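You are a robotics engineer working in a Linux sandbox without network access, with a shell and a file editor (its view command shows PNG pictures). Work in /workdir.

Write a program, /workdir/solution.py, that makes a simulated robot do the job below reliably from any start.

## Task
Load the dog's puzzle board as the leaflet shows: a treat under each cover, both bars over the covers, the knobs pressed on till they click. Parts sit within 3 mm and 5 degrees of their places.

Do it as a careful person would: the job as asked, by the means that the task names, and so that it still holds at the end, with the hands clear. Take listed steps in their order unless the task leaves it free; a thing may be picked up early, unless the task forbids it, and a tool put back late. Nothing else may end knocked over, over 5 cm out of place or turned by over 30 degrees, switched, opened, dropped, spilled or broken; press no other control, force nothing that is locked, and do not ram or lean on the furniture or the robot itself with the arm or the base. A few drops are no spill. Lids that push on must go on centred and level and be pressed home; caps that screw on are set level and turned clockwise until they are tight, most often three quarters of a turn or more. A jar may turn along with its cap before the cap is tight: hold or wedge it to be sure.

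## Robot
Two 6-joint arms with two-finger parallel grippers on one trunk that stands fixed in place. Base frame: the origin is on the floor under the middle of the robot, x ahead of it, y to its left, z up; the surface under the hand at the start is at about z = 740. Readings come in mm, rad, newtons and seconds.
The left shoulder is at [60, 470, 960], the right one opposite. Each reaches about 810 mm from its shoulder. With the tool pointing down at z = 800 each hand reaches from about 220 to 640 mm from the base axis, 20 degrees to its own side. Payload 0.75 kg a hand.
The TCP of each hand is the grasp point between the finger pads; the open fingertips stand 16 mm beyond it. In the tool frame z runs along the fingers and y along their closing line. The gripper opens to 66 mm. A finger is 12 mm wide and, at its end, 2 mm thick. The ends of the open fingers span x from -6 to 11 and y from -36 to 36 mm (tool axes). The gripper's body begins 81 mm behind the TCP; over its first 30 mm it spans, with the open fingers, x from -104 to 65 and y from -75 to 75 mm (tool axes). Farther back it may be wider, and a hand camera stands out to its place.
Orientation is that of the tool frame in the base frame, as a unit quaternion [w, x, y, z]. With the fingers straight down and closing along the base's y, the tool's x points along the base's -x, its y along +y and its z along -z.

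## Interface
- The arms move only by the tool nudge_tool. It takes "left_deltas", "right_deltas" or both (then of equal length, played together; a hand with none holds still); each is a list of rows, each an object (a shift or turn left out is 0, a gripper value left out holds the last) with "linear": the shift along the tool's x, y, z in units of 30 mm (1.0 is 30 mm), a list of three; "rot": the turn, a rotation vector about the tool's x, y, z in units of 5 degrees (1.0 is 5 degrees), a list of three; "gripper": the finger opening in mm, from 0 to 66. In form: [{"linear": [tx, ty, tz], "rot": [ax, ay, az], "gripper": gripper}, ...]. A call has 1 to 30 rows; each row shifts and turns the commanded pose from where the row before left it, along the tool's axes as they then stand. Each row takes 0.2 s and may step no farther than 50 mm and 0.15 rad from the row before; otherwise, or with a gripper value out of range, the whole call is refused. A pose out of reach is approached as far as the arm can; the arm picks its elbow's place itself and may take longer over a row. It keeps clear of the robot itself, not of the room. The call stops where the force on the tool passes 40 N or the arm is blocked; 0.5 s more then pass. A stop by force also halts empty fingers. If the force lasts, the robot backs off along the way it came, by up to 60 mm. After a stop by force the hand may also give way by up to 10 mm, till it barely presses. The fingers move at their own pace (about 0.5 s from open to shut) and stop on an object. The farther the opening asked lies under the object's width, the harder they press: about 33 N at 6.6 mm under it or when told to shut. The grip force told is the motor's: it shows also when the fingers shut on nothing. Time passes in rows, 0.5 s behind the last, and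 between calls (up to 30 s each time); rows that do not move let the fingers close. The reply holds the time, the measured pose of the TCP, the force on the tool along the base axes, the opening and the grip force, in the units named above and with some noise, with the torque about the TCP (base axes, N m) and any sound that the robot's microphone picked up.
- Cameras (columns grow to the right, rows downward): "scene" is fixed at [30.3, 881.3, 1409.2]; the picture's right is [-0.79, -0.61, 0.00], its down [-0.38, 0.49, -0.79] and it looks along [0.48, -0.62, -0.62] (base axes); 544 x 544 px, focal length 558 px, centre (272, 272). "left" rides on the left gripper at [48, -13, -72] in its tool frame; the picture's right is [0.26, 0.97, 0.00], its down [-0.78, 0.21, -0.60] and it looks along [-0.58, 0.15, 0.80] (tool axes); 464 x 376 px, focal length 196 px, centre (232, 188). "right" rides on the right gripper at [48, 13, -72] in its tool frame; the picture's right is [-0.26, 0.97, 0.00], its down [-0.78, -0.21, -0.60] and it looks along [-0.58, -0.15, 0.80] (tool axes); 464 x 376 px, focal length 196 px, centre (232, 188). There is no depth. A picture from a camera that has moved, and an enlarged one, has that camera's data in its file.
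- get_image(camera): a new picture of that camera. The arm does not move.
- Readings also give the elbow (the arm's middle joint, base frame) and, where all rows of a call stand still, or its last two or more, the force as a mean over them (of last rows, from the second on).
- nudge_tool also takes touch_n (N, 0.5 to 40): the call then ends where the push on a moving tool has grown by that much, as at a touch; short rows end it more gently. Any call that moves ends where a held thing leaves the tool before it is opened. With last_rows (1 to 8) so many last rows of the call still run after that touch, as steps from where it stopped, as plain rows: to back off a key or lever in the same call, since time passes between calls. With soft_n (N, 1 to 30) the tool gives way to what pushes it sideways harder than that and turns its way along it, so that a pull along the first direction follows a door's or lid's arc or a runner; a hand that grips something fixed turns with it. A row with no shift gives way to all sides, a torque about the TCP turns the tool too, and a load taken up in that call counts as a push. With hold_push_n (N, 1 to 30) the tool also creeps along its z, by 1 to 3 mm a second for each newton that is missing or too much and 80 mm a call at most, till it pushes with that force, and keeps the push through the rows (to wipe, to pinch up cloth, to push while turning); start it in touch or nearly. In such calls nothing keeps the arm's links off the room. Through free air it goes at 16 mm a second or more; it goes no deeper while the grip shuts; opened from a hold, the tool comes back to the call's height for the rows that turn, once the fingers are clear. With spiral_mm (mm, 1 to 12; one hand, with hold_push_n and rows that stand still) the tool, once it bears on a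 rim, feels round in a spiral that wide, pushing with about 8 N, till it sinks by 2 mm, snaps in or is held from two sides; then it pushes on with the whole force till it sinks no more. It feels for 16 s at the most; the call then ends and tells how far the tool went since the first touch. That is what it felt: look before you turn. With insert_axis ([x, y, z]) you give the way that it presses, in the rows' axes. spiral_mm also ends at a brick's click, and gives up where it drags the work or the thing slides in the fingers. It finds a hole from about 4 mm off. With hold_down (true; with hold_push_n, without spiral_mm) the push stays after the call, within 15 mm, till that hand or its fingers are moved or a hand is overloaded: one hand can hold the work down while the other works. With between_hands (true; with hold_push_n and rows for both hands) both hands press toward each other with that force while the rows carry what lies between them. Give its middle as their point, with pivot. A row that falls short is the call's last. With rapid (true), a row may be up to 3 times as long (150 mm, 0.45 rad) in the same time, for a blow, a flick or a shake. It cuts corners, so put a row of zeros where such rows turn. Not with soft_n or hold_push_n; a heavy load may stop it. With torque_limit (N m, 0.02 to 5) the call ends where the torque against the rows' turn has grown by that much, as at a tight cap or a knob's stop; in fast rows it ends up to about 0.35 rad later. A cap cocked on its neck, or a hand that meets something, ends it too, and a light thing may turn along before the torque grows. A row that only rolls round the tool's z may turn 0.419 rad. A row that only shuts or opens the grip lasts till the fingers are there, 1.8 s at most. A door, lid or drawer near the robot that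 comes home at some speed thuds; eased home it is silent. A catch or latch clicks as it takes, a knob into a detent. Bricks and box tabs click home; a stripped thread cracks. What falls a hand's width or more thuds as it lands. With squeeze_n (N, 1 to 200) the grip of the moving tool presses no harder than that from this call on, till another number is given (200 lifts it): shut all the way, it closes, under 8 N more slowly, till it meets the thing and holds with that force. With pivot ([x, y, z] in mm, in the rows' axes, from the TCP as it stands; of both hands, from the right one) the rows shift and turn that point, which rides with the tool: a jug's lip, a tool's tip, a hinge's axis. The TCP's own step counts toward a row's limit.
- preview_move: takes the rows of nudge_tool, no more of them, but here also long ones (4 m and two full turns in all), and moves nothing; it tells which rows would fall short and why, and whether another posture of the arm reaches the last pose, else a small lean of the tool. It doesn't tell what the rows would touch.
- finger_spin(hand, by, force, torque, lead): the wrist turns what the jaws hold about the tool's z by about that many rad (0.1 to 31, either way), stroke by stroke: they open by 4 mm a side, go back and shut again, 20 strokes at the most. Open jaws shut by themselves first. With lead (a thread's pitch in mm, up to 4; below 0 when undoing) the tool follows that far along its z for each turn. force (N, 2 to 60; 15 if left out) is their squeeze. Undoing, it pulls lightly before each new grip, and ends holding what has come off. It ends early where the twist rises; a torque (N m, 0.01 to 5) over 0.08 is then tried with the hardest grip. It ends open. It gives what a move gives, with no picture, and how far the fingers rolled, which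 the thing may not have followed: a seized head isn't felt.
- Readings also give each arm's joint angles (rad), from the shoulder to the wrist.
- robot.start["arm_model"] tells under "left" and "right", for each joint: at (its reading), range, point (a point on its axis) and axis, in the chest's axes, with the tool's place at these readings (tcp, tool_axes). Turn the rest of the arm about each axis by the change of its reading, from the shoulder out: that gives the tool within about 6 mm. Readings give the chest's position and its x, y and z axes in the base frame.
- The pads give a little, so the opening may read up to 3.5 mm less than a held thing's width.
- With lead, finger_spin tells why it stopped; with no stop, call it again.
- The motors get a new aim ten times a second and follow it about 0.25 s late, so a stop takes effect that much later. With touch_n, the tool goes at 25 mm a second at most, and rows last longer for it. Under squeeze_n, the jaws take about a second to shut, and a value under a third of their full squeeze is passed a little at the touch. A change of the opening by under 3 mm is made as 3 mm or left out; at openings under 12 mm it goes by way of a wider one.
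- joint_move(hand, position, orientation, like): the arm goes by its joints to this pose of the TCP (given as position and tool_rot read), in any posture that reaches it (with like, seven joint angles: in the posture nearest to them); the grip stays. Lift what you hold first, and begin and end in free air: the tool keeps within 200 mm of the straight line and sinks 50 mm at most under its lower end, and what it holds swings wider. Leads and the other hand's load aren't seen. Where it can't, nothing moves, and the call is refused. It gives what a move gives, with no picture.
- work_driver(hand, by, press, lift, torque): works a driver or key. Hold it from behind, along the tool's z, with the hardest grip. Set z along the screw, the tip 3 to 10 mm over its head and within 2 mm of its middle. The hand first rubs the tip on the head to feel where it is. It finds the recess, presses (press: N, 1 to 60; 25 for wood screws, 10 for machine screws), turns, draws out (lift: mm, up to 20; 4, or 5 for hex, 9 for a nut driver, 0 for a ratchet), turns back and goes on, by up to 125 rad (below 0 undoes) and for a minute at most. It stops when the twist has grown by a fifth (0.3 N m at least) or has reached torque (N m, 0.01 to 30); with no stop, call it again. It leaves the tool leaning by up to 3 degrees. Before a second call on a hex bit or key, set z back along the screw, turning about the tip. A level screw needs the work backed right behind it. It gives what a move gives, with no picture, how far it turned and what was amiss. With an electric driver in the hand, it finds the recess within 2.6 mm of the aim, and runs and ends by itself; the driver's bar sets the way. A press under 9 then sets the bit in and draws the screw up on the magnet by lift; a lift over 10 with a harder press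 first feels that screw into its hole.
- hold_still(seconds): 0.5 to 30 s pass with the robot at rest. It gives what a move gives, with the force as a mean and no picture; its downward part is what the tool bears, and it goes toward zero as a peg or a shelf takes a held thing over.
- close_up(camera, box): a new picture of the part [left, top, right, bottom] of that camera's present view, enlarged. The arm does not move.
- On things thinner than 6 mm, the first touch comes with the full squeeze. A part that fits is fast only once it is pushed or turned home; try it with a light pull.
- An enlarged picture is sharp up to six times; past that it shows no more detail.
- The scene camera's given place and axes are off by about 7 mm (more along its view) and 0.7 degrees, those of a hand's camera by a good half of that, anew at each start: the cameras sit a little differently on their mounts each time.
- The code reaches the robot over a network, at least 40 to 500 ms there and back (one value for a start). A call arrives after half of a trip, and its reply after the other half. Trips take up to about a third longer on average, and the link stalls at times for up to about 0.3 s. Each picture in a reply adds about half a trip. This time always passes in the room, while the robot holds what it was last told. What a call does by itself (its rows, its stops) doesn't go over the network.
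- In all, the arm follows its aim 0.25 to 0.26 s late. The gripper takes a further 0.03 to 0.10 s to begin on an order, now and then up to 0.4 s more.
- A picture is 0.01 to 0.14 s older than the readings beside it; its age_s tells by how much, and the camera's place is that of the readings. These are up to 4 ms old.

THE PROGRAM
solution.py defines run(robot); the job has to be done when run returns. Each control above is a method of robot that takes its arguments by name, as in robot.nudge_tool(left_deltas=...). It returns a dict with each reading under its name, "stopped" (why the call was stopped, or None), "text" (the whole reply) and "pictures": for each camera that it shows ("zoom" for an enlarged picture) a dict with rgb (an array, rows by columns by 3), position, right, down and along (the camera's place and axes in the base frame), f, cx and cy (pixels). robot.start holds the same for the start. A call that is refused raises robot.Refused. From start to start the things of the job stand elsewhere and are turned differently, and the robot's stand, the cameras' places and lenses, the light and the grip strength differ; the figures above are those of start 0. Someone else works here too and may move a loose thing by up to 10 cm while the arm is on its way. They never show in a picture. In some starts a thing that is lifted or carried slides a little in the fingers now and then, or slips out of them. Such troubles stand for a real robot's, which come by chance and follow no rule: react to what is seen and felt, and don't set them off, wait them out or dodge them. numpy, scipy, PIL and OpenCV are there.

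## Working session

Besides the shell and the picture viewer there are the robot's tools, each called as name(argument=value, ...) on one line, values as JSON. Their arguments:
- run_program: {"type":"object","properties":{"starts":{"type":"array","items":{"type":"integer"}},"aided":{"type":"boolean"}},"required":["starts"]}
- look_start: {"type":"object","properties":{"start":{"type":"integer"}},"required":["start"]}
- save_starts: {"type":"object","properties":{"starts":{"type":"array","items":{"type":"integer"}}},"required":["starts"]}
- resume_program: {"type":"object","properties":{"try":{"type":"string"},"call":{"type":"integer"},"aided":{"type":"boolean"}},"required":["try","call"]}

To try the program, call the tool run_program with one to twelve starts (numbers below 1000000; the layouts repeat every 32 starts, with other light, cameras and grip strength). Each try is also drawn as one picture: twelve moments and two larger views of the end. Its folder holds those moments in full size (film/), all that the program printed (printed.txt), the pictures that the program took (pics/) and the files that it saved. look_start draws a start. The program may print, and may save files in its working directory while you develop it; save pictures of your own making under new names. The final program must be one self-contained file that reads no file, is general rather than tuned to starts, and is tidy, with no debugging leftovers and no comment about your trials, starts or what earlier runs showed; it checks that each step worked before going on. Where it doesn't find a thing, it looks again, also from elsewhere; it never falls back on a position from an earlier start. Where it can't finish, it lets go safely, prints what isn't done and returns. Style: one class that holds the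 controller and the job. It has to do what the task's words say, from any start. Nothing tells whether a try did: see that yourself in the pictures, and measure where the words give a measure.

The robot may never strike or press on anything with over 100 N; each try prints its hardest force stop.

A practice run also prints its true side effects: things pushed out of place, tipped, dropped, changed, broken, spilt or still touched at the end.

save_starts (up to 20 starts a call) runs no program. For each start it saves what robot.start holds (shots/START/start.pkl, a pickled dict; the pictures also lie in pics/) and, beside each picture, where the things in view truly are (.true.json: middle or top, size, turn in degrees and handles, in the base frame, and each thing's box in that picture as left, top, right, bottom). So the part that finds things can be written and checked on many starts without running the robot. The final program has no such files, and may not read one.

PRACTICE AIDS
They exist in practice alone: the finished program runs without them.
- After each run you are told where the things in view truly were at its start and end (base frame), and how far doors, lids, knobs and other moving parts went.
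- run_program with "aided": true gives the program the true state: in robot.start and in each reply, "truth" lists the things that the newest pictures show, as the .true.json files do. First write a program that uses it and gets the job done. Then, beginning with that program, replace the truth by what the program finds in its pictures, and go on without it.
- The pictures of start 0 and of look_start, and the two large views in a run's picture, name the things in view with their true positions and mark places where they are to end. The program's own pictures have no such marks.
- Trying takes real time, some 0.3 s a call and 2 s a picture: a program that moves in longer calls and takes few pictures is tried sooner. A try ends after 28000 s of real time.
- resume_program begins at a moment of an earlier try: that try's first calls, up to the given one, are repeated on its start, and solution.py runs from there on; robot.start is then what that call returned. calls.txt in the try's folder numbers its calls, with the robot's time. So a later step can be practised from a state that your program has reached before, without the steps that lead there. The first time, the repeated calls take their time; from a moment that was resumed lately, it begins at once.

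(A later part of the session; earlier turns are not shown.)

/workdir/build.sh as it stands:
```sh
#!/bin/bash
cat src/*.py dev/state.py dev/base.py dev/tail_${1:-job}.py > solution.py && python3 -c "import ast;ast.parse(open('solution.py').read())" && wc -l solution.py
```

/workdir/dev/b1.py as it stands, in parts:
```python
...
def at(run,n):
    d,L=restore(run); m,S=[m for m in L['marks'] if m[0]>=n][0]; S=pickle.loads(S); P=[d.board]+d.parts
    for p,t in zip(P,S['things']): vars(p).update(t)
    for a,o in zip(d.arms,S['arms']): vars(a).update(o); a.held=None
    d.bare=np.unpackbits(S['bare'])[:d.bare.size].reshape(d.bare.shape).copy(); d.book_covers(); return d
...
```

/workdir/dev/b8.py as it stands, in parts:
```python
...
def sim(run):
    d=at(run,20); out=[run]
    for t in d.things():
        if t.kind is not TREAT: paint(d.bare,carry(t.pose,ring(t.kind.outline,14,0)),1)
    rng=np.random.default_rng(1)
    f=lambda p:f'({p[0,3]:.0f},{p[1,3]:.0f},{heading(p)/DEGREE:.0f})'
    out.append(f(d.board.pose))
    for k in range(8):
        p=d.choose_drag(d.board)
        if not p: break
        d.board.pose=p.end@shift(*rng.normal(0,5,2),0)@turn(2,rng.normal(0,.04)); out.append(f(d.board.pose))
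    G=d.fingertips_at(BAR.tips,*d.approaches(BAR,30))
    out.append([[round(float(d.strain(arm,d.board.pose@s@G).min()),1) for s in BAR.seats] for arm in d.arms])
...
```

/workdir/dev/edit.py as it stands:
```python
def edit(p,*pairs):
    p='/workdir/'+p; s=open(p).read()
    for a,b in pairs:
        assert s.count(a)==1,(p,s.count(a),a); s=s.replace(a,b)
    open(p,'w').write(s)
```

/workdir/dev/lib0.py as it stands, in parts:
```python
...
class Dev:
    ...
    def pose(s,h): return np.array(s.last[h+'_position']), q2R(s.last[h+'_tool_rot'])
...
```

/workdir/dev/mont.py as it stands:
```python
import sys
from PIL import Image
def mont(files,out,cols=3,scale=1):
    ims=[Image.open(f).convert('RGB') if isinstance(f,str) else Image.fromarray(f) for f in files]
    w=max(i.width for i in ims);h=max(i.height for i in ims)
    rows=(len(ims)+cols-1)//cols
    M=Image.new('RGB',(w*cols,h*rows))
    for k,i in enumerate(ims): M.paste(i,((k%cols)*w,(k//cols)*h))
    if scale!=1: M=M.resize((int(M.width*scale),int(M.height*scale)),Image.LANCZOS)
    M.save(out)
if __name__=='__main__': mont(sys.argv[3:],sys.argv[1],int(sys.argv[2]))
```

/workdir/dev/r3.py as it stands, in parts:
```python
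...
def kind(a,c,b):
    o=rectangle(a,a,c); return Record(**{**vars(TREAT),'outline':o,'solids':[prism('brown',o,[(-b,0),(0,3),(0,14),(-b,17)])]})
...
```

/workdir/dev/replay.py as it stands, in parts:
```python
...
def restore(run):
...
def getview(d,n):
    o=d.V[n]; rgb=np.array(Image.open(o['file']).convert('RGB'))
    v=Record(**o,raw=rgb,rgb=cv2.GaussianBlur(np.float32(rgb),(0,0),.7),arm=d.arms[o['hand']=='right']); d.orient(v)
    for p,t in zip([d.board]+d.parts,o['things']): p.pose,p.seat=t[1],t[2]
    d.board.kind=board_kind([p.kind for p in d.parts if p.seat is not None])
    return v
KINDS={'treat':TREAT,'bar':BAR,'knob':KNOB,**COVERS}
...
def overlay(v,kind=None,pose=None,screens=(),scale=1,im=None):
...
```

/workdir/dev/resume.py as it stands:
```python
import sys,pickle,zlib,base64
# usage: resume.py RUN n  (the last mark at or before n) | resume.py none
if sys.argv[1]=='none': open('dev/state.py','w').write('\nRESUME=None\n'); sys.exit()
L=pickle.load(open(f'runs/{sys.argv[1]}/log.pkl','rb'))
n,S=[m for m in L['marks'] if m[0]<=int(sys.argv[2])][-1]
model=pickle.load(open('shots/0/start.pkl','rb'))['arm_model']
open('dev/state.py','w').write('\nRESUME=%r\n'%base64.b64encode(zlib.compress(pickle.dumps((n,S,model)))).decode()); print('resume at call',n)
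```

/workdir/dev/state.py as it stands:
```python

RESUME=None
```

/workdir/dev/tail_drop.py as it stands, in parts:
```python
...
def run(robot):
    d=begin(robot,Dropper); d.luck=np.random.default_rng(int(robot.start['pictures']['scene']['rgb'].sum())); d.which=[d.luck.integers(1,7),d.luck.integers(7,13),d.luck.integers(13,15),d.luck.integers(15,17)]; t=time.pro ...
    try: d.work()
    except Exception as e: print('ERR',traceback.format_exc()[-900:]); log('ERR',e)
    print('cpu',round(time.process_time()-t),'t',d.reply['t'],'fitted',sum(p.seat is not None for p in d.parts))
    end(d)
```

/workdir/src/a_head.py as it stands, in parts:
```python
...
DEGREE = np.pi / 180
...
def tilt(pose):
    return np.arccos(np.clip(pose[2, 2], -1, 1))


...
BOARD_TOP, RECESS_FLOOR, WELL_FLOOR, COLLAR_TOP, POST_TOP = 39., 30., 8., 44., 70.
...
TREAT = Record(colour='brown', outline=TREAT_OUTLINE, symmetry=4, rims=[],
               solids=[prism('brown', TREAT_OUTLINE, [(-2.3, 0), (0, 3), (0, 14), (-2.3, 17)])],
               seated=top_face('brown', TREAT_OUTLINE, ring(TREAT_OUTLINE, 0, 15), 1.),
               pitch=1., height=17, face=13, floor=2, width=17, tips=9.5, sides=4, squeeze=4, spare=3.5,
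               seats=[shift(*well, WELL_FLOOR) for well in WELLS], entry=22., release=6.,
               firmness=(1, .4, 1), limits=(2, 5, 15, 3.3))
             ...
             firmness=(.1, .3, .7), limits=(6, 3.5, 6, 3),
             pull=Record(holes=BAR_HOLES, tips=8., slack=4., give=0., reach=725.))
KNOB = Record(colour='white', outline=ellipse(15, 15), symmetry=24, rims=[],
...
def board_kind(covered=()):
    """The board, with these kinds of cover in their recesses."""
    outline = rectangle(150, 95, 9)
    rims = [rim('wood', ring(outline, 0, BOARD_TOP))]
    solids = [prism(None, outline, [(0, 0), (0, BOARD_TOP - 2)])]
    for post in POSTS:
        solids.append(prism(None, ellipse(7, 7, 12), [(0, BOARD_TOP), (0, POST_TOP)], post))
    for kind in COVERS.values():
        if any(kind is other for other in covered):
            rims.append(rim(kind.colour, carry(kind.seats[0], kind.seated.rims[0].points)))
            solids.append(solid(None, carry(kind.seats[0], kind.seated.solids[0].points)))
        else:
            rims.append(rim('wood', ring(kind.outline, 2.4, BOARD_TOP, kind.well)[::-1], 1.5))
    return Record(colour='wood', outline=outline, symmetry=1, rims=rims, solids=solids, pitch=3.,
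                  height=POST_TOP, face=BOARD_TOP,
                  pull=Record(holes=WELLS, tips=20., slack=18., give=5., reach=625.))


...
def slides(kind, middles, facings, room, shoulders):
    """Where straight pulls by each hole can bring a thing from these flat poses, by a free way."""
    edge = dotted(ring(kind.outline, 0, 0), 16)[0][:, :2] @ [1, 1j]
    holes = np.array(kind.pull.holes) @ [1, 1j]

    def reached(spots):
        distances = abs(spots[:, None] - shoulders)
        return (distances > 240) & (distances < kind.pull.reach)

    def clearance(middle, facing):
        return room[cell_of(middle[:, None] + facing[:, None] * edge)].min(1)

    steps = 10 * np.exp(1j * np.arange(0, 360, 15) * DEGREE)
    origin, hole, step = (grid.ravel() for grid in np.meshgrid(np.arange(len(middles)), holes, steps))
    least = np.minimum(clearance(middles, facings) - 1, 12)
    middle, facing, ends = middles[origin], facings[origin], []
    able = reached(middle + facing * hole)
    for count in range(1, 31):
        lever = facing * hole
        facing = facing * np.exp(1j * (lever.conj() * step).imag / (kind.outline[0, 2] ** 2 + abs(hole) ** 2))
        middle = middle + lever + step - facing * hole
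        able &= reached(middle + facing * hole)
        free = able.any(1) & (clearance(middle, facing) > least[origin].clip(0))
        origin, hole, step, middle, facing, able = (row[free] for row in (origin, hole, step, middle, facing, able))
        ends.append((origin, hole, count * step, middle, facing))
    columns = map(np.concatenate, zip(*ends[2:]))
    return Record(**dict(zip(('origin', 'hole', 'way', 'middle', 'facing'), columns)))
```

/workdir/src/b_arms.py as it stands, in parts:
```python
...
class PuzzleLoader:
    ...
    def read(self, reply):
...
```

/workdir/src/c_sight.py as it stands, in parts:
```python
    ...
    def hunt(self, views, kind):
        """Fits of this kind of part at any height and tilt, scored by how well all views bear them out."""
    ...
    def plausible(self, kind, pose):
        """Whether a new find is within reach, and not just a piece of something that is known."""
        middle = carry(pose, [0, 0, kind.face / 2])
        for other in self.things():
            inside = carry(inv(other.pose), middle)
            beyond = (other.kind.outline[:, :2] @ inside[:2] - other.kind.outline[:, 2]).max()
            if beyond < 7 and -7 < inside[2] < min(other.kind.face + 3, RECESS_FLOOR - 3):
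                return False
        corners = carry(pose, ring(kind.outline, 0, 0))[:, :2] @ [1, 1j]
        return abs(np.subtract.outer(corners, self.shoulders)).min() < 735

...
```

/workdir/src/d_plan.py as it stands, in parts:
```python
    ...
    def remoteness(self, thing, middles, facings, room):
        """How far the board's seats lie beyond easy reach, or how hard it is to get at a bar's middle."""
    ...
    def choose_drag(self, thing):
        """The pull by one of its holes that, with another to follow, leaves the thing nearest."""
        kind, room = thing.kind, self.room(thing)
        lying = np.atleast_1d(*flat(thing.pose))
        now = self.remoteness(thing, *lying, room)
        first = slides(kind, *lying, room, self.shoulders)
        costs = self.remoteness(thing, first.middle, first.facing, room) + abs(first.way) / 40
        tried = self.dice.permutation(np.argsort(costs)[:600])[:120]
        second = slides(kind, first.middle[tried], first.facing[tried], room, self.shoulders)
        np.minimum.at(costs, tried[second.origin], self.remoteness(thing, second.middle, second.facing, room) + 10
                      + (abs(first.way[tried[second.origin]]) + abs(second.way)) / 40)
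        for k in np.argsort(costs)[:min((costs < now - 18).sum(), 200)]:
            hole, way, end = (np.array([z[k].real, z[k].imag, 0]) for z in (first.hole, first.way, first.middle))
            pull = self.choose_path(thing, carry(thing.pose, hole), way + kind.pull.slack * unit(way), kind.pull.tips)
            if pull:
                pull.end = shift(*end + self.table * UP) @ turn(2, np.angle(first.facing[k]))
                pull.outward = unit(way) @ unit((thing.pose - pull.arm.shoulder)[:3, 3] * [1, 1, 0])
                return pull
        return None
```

```bash
cd /workdir && python3 - <<'E'
exec(open('dev/edit.py').read())
edit('src/a_head.py',("tips=8., slack=4., give=0., reach=725.","tips=8., slack=4., give=0., reach=725., gyration=85."),
("tips=20., slack=18., give=5., reach=625.","tips=20., slack=18., give=5., reach=625., gyration=135."),
("(kind.outline[0, 2] ** 2 + abs(hole) ** 2)","(kind.pull.gyration ** 2 + abs(hole) ** 2)"),
("least = np.minimum(clearance(middles, facings) - 1, 12)","least = (clearance(middles, facings) - 2).clip(0, 12)"),
("free = able.any(1) & (clearance(middle, facing) > least[origin].clip(0))","free = able.any(1) & ((count < 3) | (clearance(middle, facing) > least[origin]))"))
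edit('src/d_plan.py',('''        """The pull by one of its holes that, with another to follow, leaves the thing nearest."""''','''        """The pull by one of its holes that, with up to two more to follow, leaves the thing nearest."""'''),
('''        first = slides(kind, *lying, room, self.shoulders)
        costs = self.remoteness(thing, first.middle, first.facing, room) + abs(first.way) / 40
        tried = self.dice.permutation(np.argsort(costs)[:600])[:120]
        second = slides(kind, first.middle[tried], first.facing[tried], room, self.shoulders)
        np.minimum.at(costs, tried[second.origin], self.remoteness(thing, second.middle, second.facing, room) + 10
                      + (abs(first.way[tried[second.origin]]) + abs(second.way)) / 40)
''','''        first = pulls = slides(kind, *lying, room, self.shoulders)
        roots, spent = np.arange(len(first.way)), abs(first.way) / 40
        costs = totals = spent + self.remoteness(thing, first.middle, first.facing, room)
        for _ in range(2):
            best = np.argsort(totals)
            cells = np.round([pulls.middle.real / 30, pulls.middle.imag / 30, np.angle(pulls.facing) / .17])
            best = best[np.sort(np.unique(cells[:, best], axis=1, return_index=True)[1])[:150]]
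            pulls = slides(kind, pulls.middle[best], pulls.facing[best], room, self.shoulders)
            roots, spent = roots[best[pulls.origin]], spent[best[pulls.origin]] + 12 + abs(pulls.way) / 40
            totals = spent + self.remoteness(thing, pulls.middle, pulls.facing, room)
            np.minimum.at(costs, roots, totals)
'''))
edit('dev/b8.py',("d=at(run,20); out=[run]","run,_,seed=run.partition(':'); d=at(run,20); out=[run]"),("rng=np.random.default_rng(1)","rng=np.random.default_rng(int(seed or 1))"),("Pool(4)","Pool(2)"))
E
time python3 dev/b8.py 028_start2:{1,2,3,4} 021_start2:{5,6,7} 022_start34:{8,9,10} 022_start6:{1,2,3} 028_start3:{1,2} 028_start0 028_start1
```

```text
028_start2 (530,-43,4) (446,11,-21) (350,-2,-2) [[0.4, 0.0], [0.0, 0.4]] 
     bars fit(615,-206,4) lean 15 cost 1.4 drag(769,-420,-92) drag(738,-412,-120) drag(746,-458,-128) fit(502,-471,177) lean 10 cost 2.0
028_start2 (530,-43,4) (443,5,-23) (351,-2,-4) [[0.3, 0.0], [0.0, 0.4]] 
     bars fit(615,-206,4) lean 15 cost 1.4 drag(769,-420,-92) drag(738,-413,-121) drag(751,-459,-131) fit(623,-501,-158) lean 15 cost 2.0
028_start2 (530,-43,4) (448,-8,-21) (430,6,-27) (399,-32,-15) (380,4,-7) (355,6,-4) [[0.3, 0.0], [0.0, 0.6]] 
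     bars fit(615,-206,4) lean 15 cost 1.4 drag(769,-420,-92) drag(738,-412,-122) drag(732,-453,-127) fit(612,-501,-158) lean 15 cost 2.8
028_start2 (530,-43,4) (440,8,-18) (361,-16,-2) [[0.6, 0.0], [0.0, 0.2]] 
     bars fit(615,-206,4) lean 15 cost 1.4 drag(769,-420,-92) drag(737,-411,-126) drag(722,-459,-126) fit(707,-464,-139) lean 25 cost 4.2
021_start2 (530,-42,4) (437,3,-22) (367,-7,-8) [[0.3, 0.0], [0.0, 0.6]] 
     bars fit(617,-206,4) lean 15 cost 1.3 drag(772,-421,-93) drag(752,-410,-107) drag(756,-445,-115) drag(746,-448,-127) fit(620,-494,-162) lean 15 cost 2.5
021_start2 (530,-42,4) (451,14,-27) (380,54,-35) (445,16,-45) (357,11,-66) [[0.0, 0.0], [0.0, 0.5]] 
     bars fit(617,-206,4) lean 20 cost 2.8 drag(772,-421,-93) drag(757,-411,-111) drag(758,-447,-108) drag(737,-452,-130) fit(613,-497,-158) lean 0 cost 0.2
021_start2 (530,-42,4) (444,9,-22) (496,-12,-34) (360,36,-64) [[0.0, 0.0], [0.0, 1.3]] 
     bars fit(617,-206,4) lean 10 cost 3.7 drag(772,-421,-93) drag(757,-412,-108) drag(759,-439,-112) stop(614,-493,-158) lean 0 cost 1.7 fit(460,-371,86) lean 25 cost 6.4
022_start34 (530,-43,3) (427,-64,-8) (362,-11,-6) [[0.4, 0.0], [0.0, 0.4]] 
     bars fit(617,-207,4) lean 15 cost 1.4 drag(770,-421,-93) drag(741,-413,-119) drag(747,-455,-126) stop(732,-466,-137) lean 40 cost 13.3 fit(460,-371,86) lean 15 cost 2.4
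022_start34 (530,-43,3) (432,-57,-8) (362,-2,-4) [[0.4, 0.0], [0.0, 0.5]] 
     bars fit(617,-207,4) lean 15 cost 1.4 drag(770,-421,-93) drag(735,-416,-123) drag(729,-446,-125) drag(759,-465,-129) fit(528,-477,-177) lean 10 cost 2.5
022_start34 (530,-43,3) (430,-61,-6) (358,-14,-1) [[0.6, 0.0], [0.0, 0.2]] 
     bars fit(617,-207,4) lean 15 cost 1.3 drag(770,-421,-93) drag(737,-419,-121) drag(745,-440,-116) drag(771,-436,-112) fit(618,-498,-164) lean 10 cost 1.2
022_start6 (553,65,-99) (503,29,-76) (442,48,-87) (372,36,-95) [[0.0, 0.0], [0.0, 0.1]] 
     bars fit(339,-261,87) lean 5 cost 1.4 fit(560,-179,-5) lean 20 cost 2.0
022_start6 (553,65,-99) (497,28,-77) (455,50,-84) (378,42,-94) [[0.0, 0.0], [0.0, 0.2]] 
     bars fit(339,-261,87) lean 10 cost 1.6 fit(560,-179,-5) lean 20 cost 2.6
022_start6 (553,65,-99) (489,16,-76) (425,52,-78) (358,49,-86) (351,18,-81) [[0.0, 0.0], [0.0, 0.1]] 
     bars fit(339,-261,87) lean 0 cost 1.0 fit(560,-179,-5) lean 15 cost 1.6
028_start3 (534,56,-90) (443,110,-89) (365,63,-82) [[0.0, 0.0], [0.0, 0.7]] 
     bars fit(547,-203,-180) lean 10 cost 0.6 stop(496,-140,174) lean 0 cost 2.1 fit(407,-264,-111) lean 25 cost 6.2
028_start3 (534,56,-90) (436,110,-90) (370,75,-83) (363,63,-77) [[0.0, 0.0], [0.1, 1.1]] 
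     bars fit(547,-203,-180) lean 10 cost 0.6 stop(496,-140,174) lean 0 cost 2.2 fit(407,-264,-111) lean 30 cost 7.1
028_start0 (469,146,-33) (415,171,-22) (342,37,6) [[0.1, 0.0], [0.0, 0.7]] 
     bars fit(532,-156,-177) lean 0 cost 1.9 stop(569,-78,10) lean 20 cost 4.7 fit(351,-142,-172) lean 20 cost 4.4
028_start1 (460,47,-27) (349,27,-4) [[0.1, 0.0], [0.0, 1.2]] 
     bars fit(541,-246,3) lean 0 cost 0.1 fit(472,-153,-8) lean 20 cost 6.1
real	0m13.297s
user	0m23.719s
sys	0m0.916s
```

```bash
cd /workdir && python3 dev/resume.py 028_start1 571 && ./build.sh job && head -c 600 runs/028_start1/calls.txt; ls runs/028_start1
```

```text
resume at call 571
1630 solution.py
1 0.8 s joint_move
2 1.6 s joint_move
3 5.6 s nudge_tool
4 10.0 s nudge_tool
5 10.0 s get_image
6 13.9 s nudge_tool
7 14.0 s get_image
8 17.6 s nudge_tool
9 17.7 s get_image
10 20.5 s nudge_tool
11 20.6 s get_image
12 24.4 s nudge_tool
13 24.5 s get_image
14 28.1 s nudge_tool
15 28.2 s get_image
16 31.2 s nudge_tool
17 34.0 s nudge_tool
18 34.1 s get_image
19 37.9 s nudge_tool
20 38.0 s get_image
21 41.6 s nudge_tool
22 41.7 s get_image
23 44.5 s nudge_tool
24 44.6 s get_image
25 48.5 s nudge_tool
26 48.5 s get_image
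27 52.2 s nudge_tool
28 52.2 s get_image
29 62.3 s nudge_tool
30 62.3 s get_icalls.txt
film
film.png
log.pkl
log.txt
pics
printed.txt
solution.py
```

resume_program(try="028_start1", call=571, aided=true)

```text
start 1: the program ran to its end; ended at 1510 s after 243 calls; force stops 0; side effects: none; picture: runs/029_start1/film.png
truly, at the start (base frame, mm): puzzle board middle [465.0, 49.0, 775.0], turned -27.0 degrees; dog treat middle [412.0, -367.0, 752.0], turned -84.0 degrees; dog treat middle [411.0, -415.0, 752.0], turned -103.0 degrees; dog treat middle [460.0, -368.0, 752.0], turned -87.0 degrees; dog treat middle [459.0, -416.0, 752.0], turned -76.0 degrees; dog treat middle [508.0, -369.0, 752.0], turned -96.0 degrees; dog treat middle [507.0, -417.0, 752.0], turned -81.0 degrees; round cover middle [614.0, 312.0, 759.0], turned -66.0 degrees; square cover middle [751.0, 341.0, 759.0], turned -109.0 degrees; triangle cover middle [480.0, 269.0, 759.0], turned -99.0 degrees; hexagon cover middle [278.0, 362.0, 759.0], turned -116.0 degrees; oval cover middle [505.0, 489.0, 759.0], turned -9.0 degrees; pentagon cover middle [537.0, 391.0, 759.0], turned 86.0 degrees; lock bar middle [478.0, -154.0, 747.0], turned -7.0 degrees; lock bar middle [546.0, -244.0, 747.0], turned 4.0 degrees; lock knob middle [710.0, 416.0, 753.0], turned 1.0 degrees
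truly, at the end (base frame, mm): puzzle board middle [368.0, 29.0, 775.0], turned -9.0 degrees; round cover middle [257.0, -1.0, 789.0], turned -98.0 degrees; square cover middle [332.0, -13.0, 789.0], turned -99.0 degrees; triangle cover middle [411.0, -27.0, 789.0], turned -129.0 degrees; hexagon cover middle [480.0, 59.0, 789.0], turned 111.0 degrees; oval cover middle [405.0, 70.0, 789.0], turned -11.0 degrees; pentagon cover middle [327.0, 83.0, 789.0], turned 64.0 degrees; lock bar middle [370.0, 76.0, 790.0], turned 172.0 degrees; lock bar middle [367.0, -17.0, 790.0], turned -9.0 degrees; lock knob middle [476.0, -34.0, 811.0], turned -48.0 degrees; lock knob middle [260.0, 91.0, 811.0], turned -162.0 degrees; treat tray middle [460.0, -392.0, 746.0], turned -91.0 degrees
The puzzle board is loaded.
cpu 27 t 1509.6 fitted 16
```

```bash
cd /workdir && grep -E "SETBACK|DRAG|SLID|FOUND|FORGOT|SETDOWN|SEARCH|TEXT|RESULT|CENTRE|DROP|LANDED|APPROACH|FIT" runs/029_start1/log.txt | cut -c1-200; python3 dev/resume.py none; ./build.sh job
```

```text
DRAG bar [ 472.3 -153.0  741.0] -8 80 (array([-33.5,   1.3]), array([-97.8, -76.2]), array([ 368.5, -204.1]), 7)
[571] APPROACH bar right at [ 472.3 -153.0  741.0] -8 tilt 1 lean 1 gap 0 t 1075.3
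[582] SEARCH bar [ 368.5 -204.1  740.6] 0
   FOUND bar (array([ 368.2, -211.7,  741.0]), 4, 1)
[589] APPROACH bar right at [ 368.2 -211.7  741.0] 4 tilt 1 lean 0 gap 54 t 1109.5
[601] FIT bar right [  5.0 -46.0  44.0] lean 1
   RESULT bar [ 0.3  1.5 -1.2  0.8 -0.5 -0.5] 0.88
DRAG bar [ 465.4 -112.8  741.7] -10 84 (array([-33.9,   2.2]), array([ -4.9, -53.9]), array([ 453.0, -153.9]), 2)
[624] APPROACH bar right at [ 465.4 -112.8  741.7] -10 tilt 1 lean 1 gap 0 t 1163.3
[635] SEARCH bar [ 453.0 -153.9  740.6] 0
   FOUND bar (array([ 450.7, -153.4,  741.4]), 1, 2)
DRAG bar [ 450.7 -153.4  741.4] 1 0 None
[642] APPROACH bar left at [362.1 -19.8 783.9] -9 tilt 0 lean 5 gap 54 t 1195.1
[655] FIT bar left [-5.0 46.0 44.0] lean 7
   RESULT bar [ 0.6  0.0 -1.5  1.7 -0.4  0.1] 0.81
[680] APPROACH bar right at [ 450.7 -153.4  741.4] 1 tilt 2 lean 0 gap 54 t 1266.2
[691] FIT bar right [  5.0 -46.0  44.0] lean 1
   RESULT bar [-0.3  1.3 -0.9  1.5 -0.5 -0.3] 0.89
[709] APPROACH knob left at [654.3 466.1 741.5] -4 tilt 0 lean 10 gap 52 t 1311.0
[724] FIT knob left [-116.0   46.0   58.0] lean 10
   [734] TEXT  | the left tool went since the first touch: [-1.4, 1.7, -2.5]
   RESULT knob [-0.7  0.4  2.6  1.6  5.6  3.3] 0.85
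   [756] TEXT  | heard: snap
   RESULT knob [-1.1 -1.1  0.7 -3.4  6.5  1.6] 0.83
[763] APPROACH knob left at [706.6 413.3 740.3] -4 tilt 0 lean 25 gap 52 t 1412.9
[778] FIT knob left [116.0 -46.0  58.0] lean 25
   [787] TEXT stopped in row 12 (left hand): it sank and bears again, or is held from two sides | the left tool went since the first touch: [0.6, -0.6, 0.9]
   RESULT knob [-2.2 -0.3  0.5 -0.6  2.7  3.5] 0.99
   [806] TEXT  | heard: snap
   RESULT knob [-1.1 -2.0  0.7 -5.9  3.4 -2.6] 0.85
1630 solution.py
```

View /workdir/runs/029_start1/film.png

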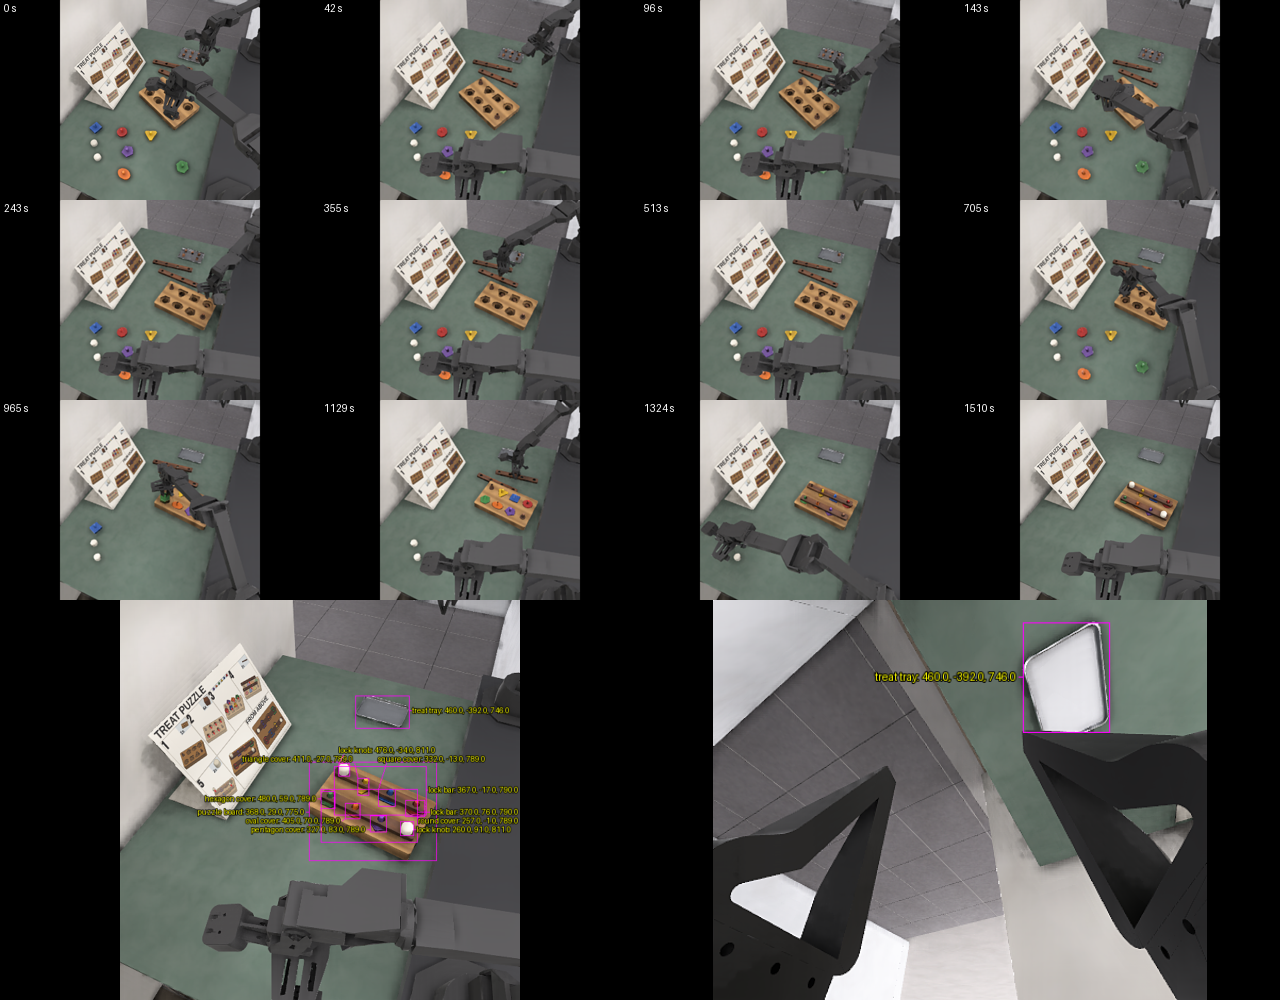

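```bash
cd /workdir && cat dev/state.py | head -c 100 && ./build.sh job
```

```text
RESUME=None
1630 solution.py
```

run_program(starts=[66,38,40,32], aided=true)

```text
start 66: the program ran to its end; ended at 1514 s after 789 calls; force stops 0; side effects: none; picture: runs/030_start66/film.png
truly, at the start (base frame, mm): puzzle board middle [527.0, -41.0, 775.0], turned 4.0 degrees; dog treat middle [557.0, -343.0, 752.0], turned -89.0 degrees; dog treat middle [552.0, -391.0, 752.0], turned -108.0 degrees; dog treat middle [605.0, -348.0, 752.0], turned -92.0 degrees; dog treat middle [599.0, -396.0, 752.0], turned -81.0 degrees; dog treat middle [652.0, -353.0, 752.0], turned -101.0 degrees; dog treat middle [647.0, -401.0, 752.0], turned -86.0 degrees; round cover middle [555.0, 331.0, 759.0], turned -99.0 degrees; square cover middle [531.0, 500.0, 759.0], turned 94.0 degrees; triangle cover middle [773.0, 379.0, 759.0], turned -8.0 degrees; hexagon cover middle [504.0, 152.0, 759.0], turned -127.0 degrees; oval cover middle [662.0, 400.0, 759.0], turned -143.0 degrees; pentagon cover middle [419.0, 361.0, 759.0], turned 9.0 degrees; lock bar middle [614.0, -204.0, 747.0], turned 4.0 degrees; lock bar middle [768.0, -417.0, 747.0], turned -93.0 degrees; lock knob middle [481.0, 289.0, 753.0], turned -25.0 degrees
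truly, at the end (base frame, mm): puzzle board middle [364.0, 6.0, 775.0], turned 1.0 degrees; round cover middle [258.0, -41.0, 789.0], turned -165.0 degrees; square cover middle [335.0, -41.0, 789.0], turned 1.0 degrees; triangle cover middle [410.0, -33.0, 789.0], turned 1.0 degrees; hexagon cover middle [469.0, 54.0, 789.0], turned -119.0 degrees; oval cover middle [393.0, 53.0, 789.0], turned -178.0 degrees; pentagon cover middle [317.0, 54.0, 789.0], turned 1.0 degrees; lock bar middle [369.0, -40.0, 790.0], turned 0.0 degrees; lock bar middle [358.0, 53.0, 790.0], turned -179.0 degrees; lock knob middle [247.0, 51.0, 811.0], turned -59.0 degrees; lock knob middle [480.0, -38.0, 811.0], turned -177.0 degrees; treat tray middle [602.0, -372.0, 746.0], turned -96.0 degrees
Setback: there is no way to grip the treat.
The puzzle board is loaded.
cpu 135 t 1513.8 fitted 16

start 38: the program ran to its end; ended at 1604 s after 797 calls; force stops 0; side effects: none; picture: runs/030_start38/film.png
truly, at the start (base frame, mm): puzzle board middle [554.0, 65.0, 775.0], turned -99.0 degrees; dog treat middle [583.0, -284.0, 752.0], turned -100.0 degrees; dog treat middle [569.0, -329.0, 752.0], turned -119.0 degrees; dog treat middle [629.0, -298.0, 752.0], turned -103.0 degrees; dog treat middle [615.0, -343.0, 752.0], turned -92.0 degrees; dog treat middle [675.0, -312.0, 752.0], turned -112.0 degrees; dog treat middle [661.0, -357.0, 752.0], turned -97.0 degrees; round cover middle [518.0, 440.0, 759.0], turned -62.0 degrees; square cover middle [531.0, 282.0, 759.0], turned -138.0 degrees; triangle cover middle [628.0, 393.0, 759.0], turned 61.0 degrees; hexagon cover middle [445.0, 555.0, 759.0], turned -124.0 degrees; oval cover middle [723.0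, 452.0, 759.0], turned -25.0 degrees; pentagon cover middle [342.0, 364.0, 759.0], turned 13.0 degrees; lock bar middle [560.0, -179.0, 747.0], turned -5.0 degrees; lock bar middle [341.0, -265.0, 747.0], turned 87.0 degrees; lock knob middle [395.0, 217.0, 753.0], turned -40.0 degrees
truly, at the end (base frame, mm): puzzle board middle [365.0, 21.0, 775.0], turned -173.0 degrees; round cover middle [464.0, 82.0, 789.0], turned -80.0 degrees; square cover middle [389.0, 72.0, 789.0], turned -172.0 degrees; oval cover middle [341.0, -28.0, 789.0], turned 6.0 degrees; pentagon cover middle [419.0, -18.0, 789.0], turned -101.0 degrees; lock bar middle [354.0, 67.0, 790.0], turned -172.0 degrees; lock bar middle [375.0, -22.0, 790.0], turned 7.0 degrees; lock knob middle [244.0, 52.0, 811.0], turned -59.0 degrees; lock knob middle [486.0, -9.0, 811.0], turned 157.0 degrees
Setback: the knob does not sit right.
The puzzle board is loaded.
cpu 103 t 1604.3 fitted 16

start 40: the program ran to its end; ended at 1257 s after 694 calls; force stops 0; side effects: none; picture: runs/030_start40/film.png
truly, at the start (base frame, mm): puzzle board middle [373.0, 99.0, 775.0], turned 90.0 degrees; dog treat middle [496.0, -217.0, 752.0], turned -82.0 degrees; dog treat middle [496.0, -265.0, 752.0], turned -101.0 degrees; dog treat middle [544.0, -216.0, 752.0], turned -85.0 degrees; dog treat middle [544.0, -264.0, 752.0], turned -74.0 degrees; dog treat middle [592.0, -216.0, 752.0], turned -94.0 degrees; dog treat middle [592.0, -264.0, 752.0], turned -79.0 degrees; round cover middle [370.0, 333.0, 759.0], turned 67.0 degrees; square cover middle [527.0, 560.0, 759.0], turned -78.0 degrees; triangle cover middle [565.0, 35.0, 759.0], turned 99.0 degrees; hexagon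 cover middle [495.0, 354.0, 759.0], turned -82.0 degrees; oval cover middle [641.0, 112.0, 759.0], turned -86.0 degrees; pentagon cover middle [622.0, 461.0, 759.0], turned -156.0 degrees; lock bar middle [536.0, -93.0, 747.0], turned 2.0 degrees; lock bar middle [555.0, -150.0, 747.0], turned -180.0 degrees; lock knob middle [726.0, 416.0, 753.0], turned -56.0 degrees
truly, at the end (base frame, mm): puzzle board middle [288.0, 28.0, 775.0], turned 89.0 degrees; round cover middle [332.0, -79.0, 789.0], turned 104.0 degrees; square cover middle [334.0, -4.0, 789.0], turned 179.0 degrees; triangle cover middle [339.0, 78.0, 789.0], turned -32.0 degrees; hexagon cover middle [245.0, 135.0, 789.0], turned -151.0 degrees; oval cover middle [244.0, 59.0, 789.0], turned 87.0 degrees; pentagon cover middle [240.0, -20.0, 789.0], turned 160.0 degrees; lock bar middle [334.0, 33.0, 790.0], turned 88.0 degrees; lock bar middle [242.0, 25.0, 790.0], turned -91.0 degrees; lock knob middle [239.0, -87.0, 811.0], turned -148.0 degrees; lock knob middle [337.0, 143.0, 811.0], turned 172.0 degrees
Setback: the knob does not sit right.
The puzzle board is loaded.
cpu 81 t 1256.8 fitted 16

start 32: the program ran to its end; ended at 1390 s after 722 calls; force stops 0; side effects: none; picture: runs/030_start32/film.png
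truly, at the start (base frame, mm): puzzle board middle [469.0, 145.0, 775.0], turned -33.0 degrees; dog treat middle [437.0, -296.0, 752.0], turned -51.0 degrees; dog treat middle [463.0, -337.0, 752.0], turned -70.0 degrees; dog treat middle [478.0, -271.0, 752.0], turned -54.0 degrees; dog treat middle [503.0, -311.0, 752.0], turned -43.0 degrees; dog treat middle [518.0, -245.0, 752.0], turned -63.0 degrees; dog treat middle [544.0, -286.0, 752.0], turned -48.0 degrees; round cover middle [653.0, 558.0, 759.0], turned 33.0 degrees; square cover middle [771.0, 435.0, 759.0], turned 139.0 degrees; triangle cover middle [664.0, 383.0, 759.0], turned 167.0 degrees; hexagon cover middle [504.0, 640.0, 759.0], turned -110.0 degrees; oval cover middle [349.0, 434.0, 759.0], turned -105.0 degrees; pentagon cover middle [451.0, 376.0, 759.0], turned 173.0 degrees; lock bar middle [570.0, -80.0, 747.0], turned 10.0 degrees; lock bar middle [533.0, -158.0, 747.0], turned -177.0 degrees; lock knob middle [520.0, 368.0, 753.0], turned -47.0 degrees
truly, at the end (base frame, mm): puzzle board middle [366.0, 36.0, 775.0], turned 8.0 degrees; round cover middle [268.0, -23.0, 789.0], turned -66.0 degrees; square cover middle [343.0, -13.0, 789.0], turned -173.0 degrees; triangle cover middle [414.0, -7.0, 789.0], turned 127.0 degrees; hexagon cover middle [465.0, 97.0, 789.0], turned -172.0 degrees; oval cover middle [390.0, 86.0, 789.0], turned -173.0 degrees; pentagon cover middle [313.0, 73.0, 789.0], turned 152.0 degrees; lock bar middle [356.0, 82.0, 790.0], turned -172.0 degrees; lock bar middle [378.0, -8.0, 790.0], turned 8.0 degrees; lock knob middle [245.0, 66.0, 811.0], turned -84.0 degrees; lock knob middle [487.0, 6.0, 811.0], turned -159.0 degrees; treat tray middle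 [491.0, -291.0, 746.0], turned -58.0 degrees
The puzzle board is loaded.
cpu 104 t 1390.1 fitted 16
```

```bash
cd /workdir && for r in 030_start66 030_start38 030_start40 030_start32; do echo == $r; grep -E "SETBACK|DRAG|SLID|FOUND|FORGOT|SETDOWN|SEARCH|CENTRE|RESULT (treat|knob)|snap" runs/$r/log.txt | cut -c1-170; done
```

```text
== 030_start66
DRAG board [529.7 -43.2 740.5] 3 376 (array([-104.1,  -44.3]), array([-118.1,    7.4]), array([436.1, -58.4]), -5)
DRAG board [445.7 -60.4 740.5] -3 212 (array([-45.0,  47.4]), array([-105.5,   53.6]), array([362.8,  -6.8]), 1)
DRAG board [401.3 -25.5 740.6] 0 111 (array([-44.6,  44.0]), array([-59.2,  33.6]), array([359.6,   1.1]), 2)
DRAG board [366.6   3.8 740.5] 1 57 None
   RESULT treat [ 0.2 -0.4  0.1  0.0 -0.0  0.3] 0.96
   RESULT treat [-1.7  0.8  0.3 -0.0  0.0 -0.5] 0.94
   RESULT treat [-1.8  1.8  0.1 -0.0  0.0  0.7] 0.96
[197] CENTRE [ 46.0 -46.0] [-1.8  1.8  0.1 -0.0  0.0  0.7]
   RESULT treat [ 0.5 -0.4  0.2 -0.0  0.0 -1.0] 0.91
   RESULT treat [-0.7  0.6  0.3 -0.0  0.0 -1.2] 0.86
   RESULT treat [-0.1 -0.3  0.4  0.0  0.0  2.0] 0.91
[282] SETDOWN treat
[289] SEARCH treat [274.3 140.4 739.3] 0
   FOUND treat (array([390.1,  52.0, 761.1]), -5, 21)
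[297] SETBACK there is no way to grip the treat
[297] SEARCH treat [390.1  52.0 761.1] 0
   FOUND treat (array([275.2, 139.4, 742.1]), 16, 0)
   RESULT treat [ 1.3 -0.8  0.4  0.0  0.0  1.2] 0.86
[499] SETDOWN triangle cover
[506] SEARCH triangle cover [497.3 425.5 738.7] 0
   FOUND triangle cover (array([498.1, 425.7, 739.3]), 109, 0)
DRAG bar [ 768.3 -419.8  740.1] -93 228 (array([41.1, -5.1]), array([ 16.1, -48.2]), array([ 728.5, -434.0]), -105)
[602] SEARCH bar [ 728.5 -434.0  740.5] 0
   FOUND bar (array([ 730.3, -434.4,  740.2]), -104, 1)
DRAG bar [ 730.3 -434.4  740.2] -104 216 (array([-34.0,  -2.6]), array([-9.7, 40.1]), array([ 765.0, -432.7]), -113)
[620] SEARCH bar [ 765.0 -432.7  740.5] 0
   FOUND bar (array([ 767.6, -433.5,  740.4]), -113, 1)
DRAG bar [ 767.6 -433.5  740.4] -113 192 (array([111.7,  -2.0]), array([  83.1, -191.9]), array([ 616.7, -493.8]), -158)
[639] SEARCH bar [ 616.7 -493.8  740.5] 0
   FOUND bar (array([ 615.1, -490.1,  741.8]), -156, 1)
   RESULT knob [-0.5  0.2  1.0 -0.3  2.6 -0.8] 0.98
   [728] TEXT  | heard: snap
   RESULT knob [-0.8 -0.4 -0.3 -1.6  3.7  1.1] 0.92
   RESULT knob [-0.5  1.1 -0.2  1.7  0.5  0.4] 1.00
   [781] TEXT  | heard: snap
   RESULT knob [-2.0  0.2  1.2  0.2  3.4  4.1] 0.99
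== 030_start38
DRAG board [554.9  64.9 740.2] -99 483 (array([-29.5, -45.1]), array([ 81.9, -98.5]), array([467.7,  21.5]), -85)
DRAG board [490.0  35.4 741.2] -91 243 (array([106.4,  45.8]), array([ 33.6, -56.3]), array([466.4,  16.4]), -101)
DRAG board [474.7  22.6 740.6] -98 203 (array([-104.5,  -43.8]), array([-47.8, 107.2]), array([530.1,  45.1]), -119)
DRAG board [531.3  29.6 740.9] -118 381 (array([106.0,  46.1]), array([  60.9, -270.9]), array([365.9,  47.1]), -169)
DRAG board [385.7  46.8 740.2] -165 96 (array([-46.2,  46.6]), array([67.9, 38.3]), array([349.5,  13.5]), -175)
DRAG board [368.6  18.4 742.0] -173 62 None
   RESULT treat [-0.2 -0.3  0.1 -0.0  0.0 -1.5] 0.91
   RESULT treat [-1.0 -0.4 -0.0 -0.0  0.0 -1.1] 0.87
   RESULT treat [-0.3 -0.2  0.1  0.0  0.0 -2.2] 0.95
   RESULT treat [ 0.8 -0.7  0.3  0.0  0.0 -0.4] 0.85
   RESULT treat [-1.9 -0.4  0.1 -0.0  0.0  1.2] 0.84
[317] SETDOWN treat
[325] SEARCH treat [308.7 141.7 740.8] 0
   FOUND treat (array([309.0, 141.4, 741.6]), 4, 0)
   RESULT treat [ 2.1 -0.1  0.3  0.0  0.0  0.2] 0.92
[366] CENTRE [-106.0  -46.0] [ 2.1 -0.1  0.3  0.0  0.0  0.2]
   RESULT treat [ 1.9 -0.6  0.2 -0.0  0.0  3.1] 0.91
[610] SETDOWN bar
[618] SEARCH bar [ 450.6 -277.1  739.5] 0
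   FOUND bar (array([ 451.2, -276.2,  740.5]), 83, 1)
   RESULT knob [-1.6 -0.6  2.7 -3.4  6.6 -4.7] 0.87
   [704] TEXT  | heard: snap
   RESULT knob [-0.7  1.2  0.8  4.5  4.5 -3.5] 0.73
   RESULT knob [ 3.7 -1.4  4.6  1.4 13.0 -4.3] 0.80
[745] SETBACK the knob does not sit right
   RESULT knob [-1.3 -1.0  0.7 -2.0  2.7 -0.4] 0.99
   [789] TEXT  | heard: snap
   RESULT knob [-1.2 -1.0 -0.9 -2.4  3.5 -1.4] 0.98
== 030_start40
DRAG board [386.1  96.7 741.7] 90 175 (array([-48.1,  44.6]), array([-0.9, 88.3]), array([321.7,  90.1]), 82)
DRAG board [333.0  98.9 740.9] 83 121 (array([-48.1,  44.5]), array([-44.2,  19.1]), array([316.8,  74.5]), 85)
DRAG board [324.3  78.8 740.6] 85 99 (array([-48.1,  44.6]), array([-80.2,  36.9]), array([286.5,  21.3]), 88)
DRAG board [301.8  24.9 741.2] 88 52 None
   RESULT treat [-1.2 -1.4 -0.1  0.0  0.0  1.9] 0.96
   RESULT treat [ 0.6  2.3 -0.1 -0.0  0.0 -2.4] 0.99
[167] CENTRE [-106.0  -46.0] [ 0.6  2.3 -0.1 -0.0  0.0 -2.4]
   RESULT treat [-1.3  0.9 -0.1 -0.0  0.0  0.7] 0.93
   RESULT treat [ 0.8 -0.3  0.1 -0.0  0.0 -1.8] 0.91
   RESULT treat [-2.2 -0.2 -0.0  0.0 -0.0 -2.0] 0.91
[252] CENTRE [30.0 46.0] [-2.2 -0.2 -0.0  0.0 -0.0 -2.0]
   RESULT treat [ 0.3  0.5 -0.0  0.0  0.0  2.0] 0.98
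   RESULT treat [ 4.5  0.5 -0.1 -0.0  0.0  5.5] 0.91
[300] CENTRE [ 46.0 -46.0] [ 4.5  0.5 -0.1 -0.0  0.0  5.5]
   RESULT treat [ 1.7  1.0 -0.0 -0.0  0.0 -2.1] 0.91
   RESULT treat [ 1.0 -1.1  0.1  0.0  0.0  1.8] 0.96
   [620] TEXT stopped in row 12 (left hand): it sank and bears again, or is held from two sides | the left tool went since the first touch: [-0.8, 0.2, -2.9] | heard: sna
   RESULT knob [-0.8 -0.0  0.3  1.2  1.4 -2.7] 1.00
   RESULT knob [-1.3  0.3  5.8 -0.2 25.2 -0.3] 0.99
[660] SETBACK the knob does not sit right
   [683] TEXT stopped in row 12 (right hand): it sank and bears again, or is held from two sides | the right tool went since the first touch: [-0.3, -0.8, -1.7] | heard: 
   RESULT knob [ 0.4 -0.0  0.2 -1.2 -2.3 -0.3] 0.97
== 030_start32
DRAG board [468.8 145.8 740.4] -33 584 (array([-43.5,  46.0]), array([-83.8, -27.0]), array([411.9, 167.2]), -23)
DRAG board [413.1 165.3 740.8] -23 522 (array([-43.4,  45.5]), array([ -23.3, -187.5]), array([351.3,  34.1]), 2)
DRAG board [366.0  49.2 741.4] 12 85 (array([107.4,  43.9]), array([-22.5, -42.3]), array([353.6,  27.1]), 8)
DRAG board [366.5  36.6 741.2] 8 72 None
   RESULT treat [1.2 0.7 0.3 0.0 0.0 0.1] 1.00
   RESULT treat [ 0.5  0.5  0.2 -0.0  0.0 -1.7] 0.90
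   RESULT treat [ 0.4 -0.4  0.0 -0.0  0.0 -1.4] 0.85
   RESULT treat [ 0.1  1.4  0.2 -0.0  0.0 -1.6] 0.92
   RESULT treat [ 0.3  2.4  0.3 -0.0 -0.0  2.7] 0.97
[258] CENTRE [30.0 46.0] [ 0.3  2.4  0.3 -0.0 -0.0  2.7]
   RESULT treat [ 0.7 -0.0  0.3 -0.0 -0.0 -0.4] 0.95
[286] SETDOWN treat
[296] SEARCH treat [274.5 177.1 739.2] 0
   FOUND treat (array([273.5, 174.7, 741.5]), 10, 0)
   RESULT treat [ 0.6  0.6  0.1  0.0 -0.0 -0.2] 0.81
[500] SETDOWN square cover
[506] SEARCH square cover [486.4 466.6 739.6] 0
   FOUND square cover (array([485.2, 467.6, 740.8]), -28, 0)
[593] SETDOWN bar
[602] SEARCH bar [ 388.6 -159.2  741.2] 0
   FOUND bar (array([ 389.4, -159.5,  740.5]), 6, 1)
   [666] TEXT stopped in row 12 (left hand): it sank and bears again, or is held from two sides | the left tool went since the first touch: [0.2, 0.1, -1.6] | heard: snap
   RESULT knob [-0.8  0.5  1.4  1.6  5.0  0.1] 0.80
   RESULT knob [-2.0  1.0  0.5  1.2  4.3  1.4] 0.94
   [714] TEXT  | heard: snap
   RESULT knob [-1.7  1.0 -0.2  0.8  2.8  0.3] 0.94
```

```bash
cd /workdir && cat dev/v1.py | head -40; python3 dev/v1.py 030_start66 030_start38 030_start40 030_start32
```

```text
# final state by truth: every part's offset from its seat in the board frame (last sighting)
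exec(open('dev/replay.py').read())
np.set_printoptions(precision=1,floatmode='fixed')
for run in sys.argv[1:]:
    d,L=restore(run); out={}
    for o in L['views'][::-1]:
        T=o['truth'] or []; B=[t for t in T if 'board' in t['name']]
        if not B: continue
        P=shift(*B[0]['centre'][:2],740)@turn(2,B[0]['yaw']*DEGREE)
        for t in T:
            if 'treat' in t['name'] and 'tray' not in t['name']:
                c=carry(inv(P),t['centre']); k=norm(np.array(WELLS)-c[:2],axis=1).argmin()
                if norm(c[:2]-WELLS[k])<12 and c[2]<25: out.setdefault(k,(c-[*WELLS[k],16.5],t['tilt']))
    print(run,len(out),*[f'{v[0]}{v[1]}' for v in out.values()])
030_start66 6 [0.2 0.8 0.5]0 [-0.8 -1.5  0.5]0 [-1.2 -0.2  0.5]0 [0.2 0.2 0.5]0 [-1.2 -1.8  0.5]0 [-0.2 -0.5  0.5]0
030_start38 6 [-1.0  1.8  0.5]0 [0.6 1.4 0.5]0 [-0.9 -1.0  0.5]0 [0.2 0.3 0.5]0 [-2.4  0.6  0.5]0 [-1.1 -0.7  0.5]0
030_start40 6 [-1.2  1.1  0.5]0 [ 0.8 -0.5  0.5]0 [ 1.2 -0.4  0.5]0 [-0.8 -1.8  0.5]0 [ 1.3 -2.1  0.5]0 [ 1.8 -0.2  0.5]0
030_start32 6 [ 1.4 -0.5  0.5]0 [-0.6  0.8  0.5]0 [-0.3  0.3  0.5]0 [-0.1 -0.1  0.5]0 [-1.1  2.5  0.5]0 [-0.1 -0.8  0.5]0
```

```bash
cd /workdir && cat > dev/h5.py <<'E'
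exec(open('dev/replay.py').read())
d,L=restore(sys.argv[1]); a,b=int(sys.argv[2]),int(sys.argv[3]); kind=KINDS[sys.argv[4]]
V=[getview(d,n) for n in d.V if a<=n<=b]
print([v.n for v in V])
for f in d.hunt(V,kind): print(f.pose[:3,3],round(tilt(f.pose)/DEGREE),round(f.score,2),round(f.share,2))
mont([overlay(v) for v in V],'tmp/a.png',3)
E
python3 dev/h5.py 030_start66 289 297 treat
```

```text
[293, 295, 297]
[273.85 139.02 742.02] 0 0.78 1.23
[273.92 139.71 741.73] 0 0.79 1.16
[274.95 139.79 737.29] 2 0.73 1.27
[277.26 138.18 735.  ] 2 0.73 1.31
[271.59 137.84 732.3 ] 7 0.71 1.25
[274.05 139.   744.42] 6 0.7 1.25
[258.02 -36.29 771.08] 23 0.65 0.67
[390.76  55.89 764.65] 25 0.74 1.0
[275.04 140.33 744.74] 8 0.63 1.25
[390.06  51.98 761.1 ] 21 0.86 1.02
[317.64  53.34 767.93] 27 0.64 0.92
```

View /workdir/tmp/a.png

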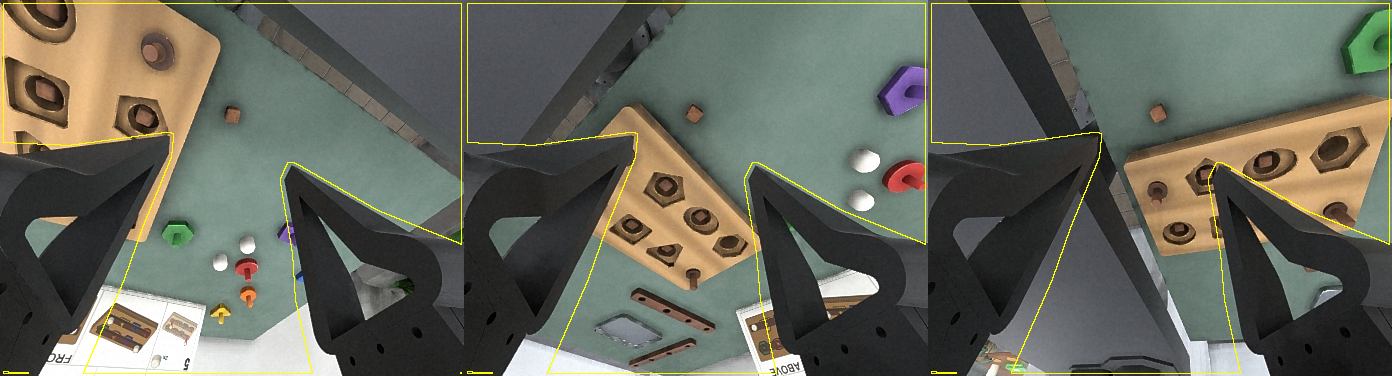

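```bash
cd /workdir && python3 - <<'E'
exec(open('dev/edit.py').read())
edit('src/c_sight.py',('''            if beyond < 7 and -7 < inside[2] < min(other.kind.face + 3, RECESS_FLOOR - 3):
''','''            top = np.inf if other.kind is kind is TREAT else min(other.kind.face + 3, RECESS_FLOOR - 3)
            if beyond < 7 and -7 < inside[2] < top:
'''))
E
python3 dev/h5.py 030_start66 289 297 treat; ./build.sh job; mkdir -p old/src_030; cp src/* old/src_030/
```

```text
[293, 295, 297]
[273.85 139.02 742.02] 0 0.78 1.23
[273.92 139.71 741.73] 0 0.79 1.16
[274.95 139.79 737.29] 2 0.73 1.27
[277.26 138.18 735.  ] 2 0.73 1.31
[271.59 137.84 732.3 ] 7 0.71 1.25
[274.05 139.   744.42] 6 0.7 1.25
[275.04 140.33 744.74] 8 0.63 1.25
1631 solution.py
```

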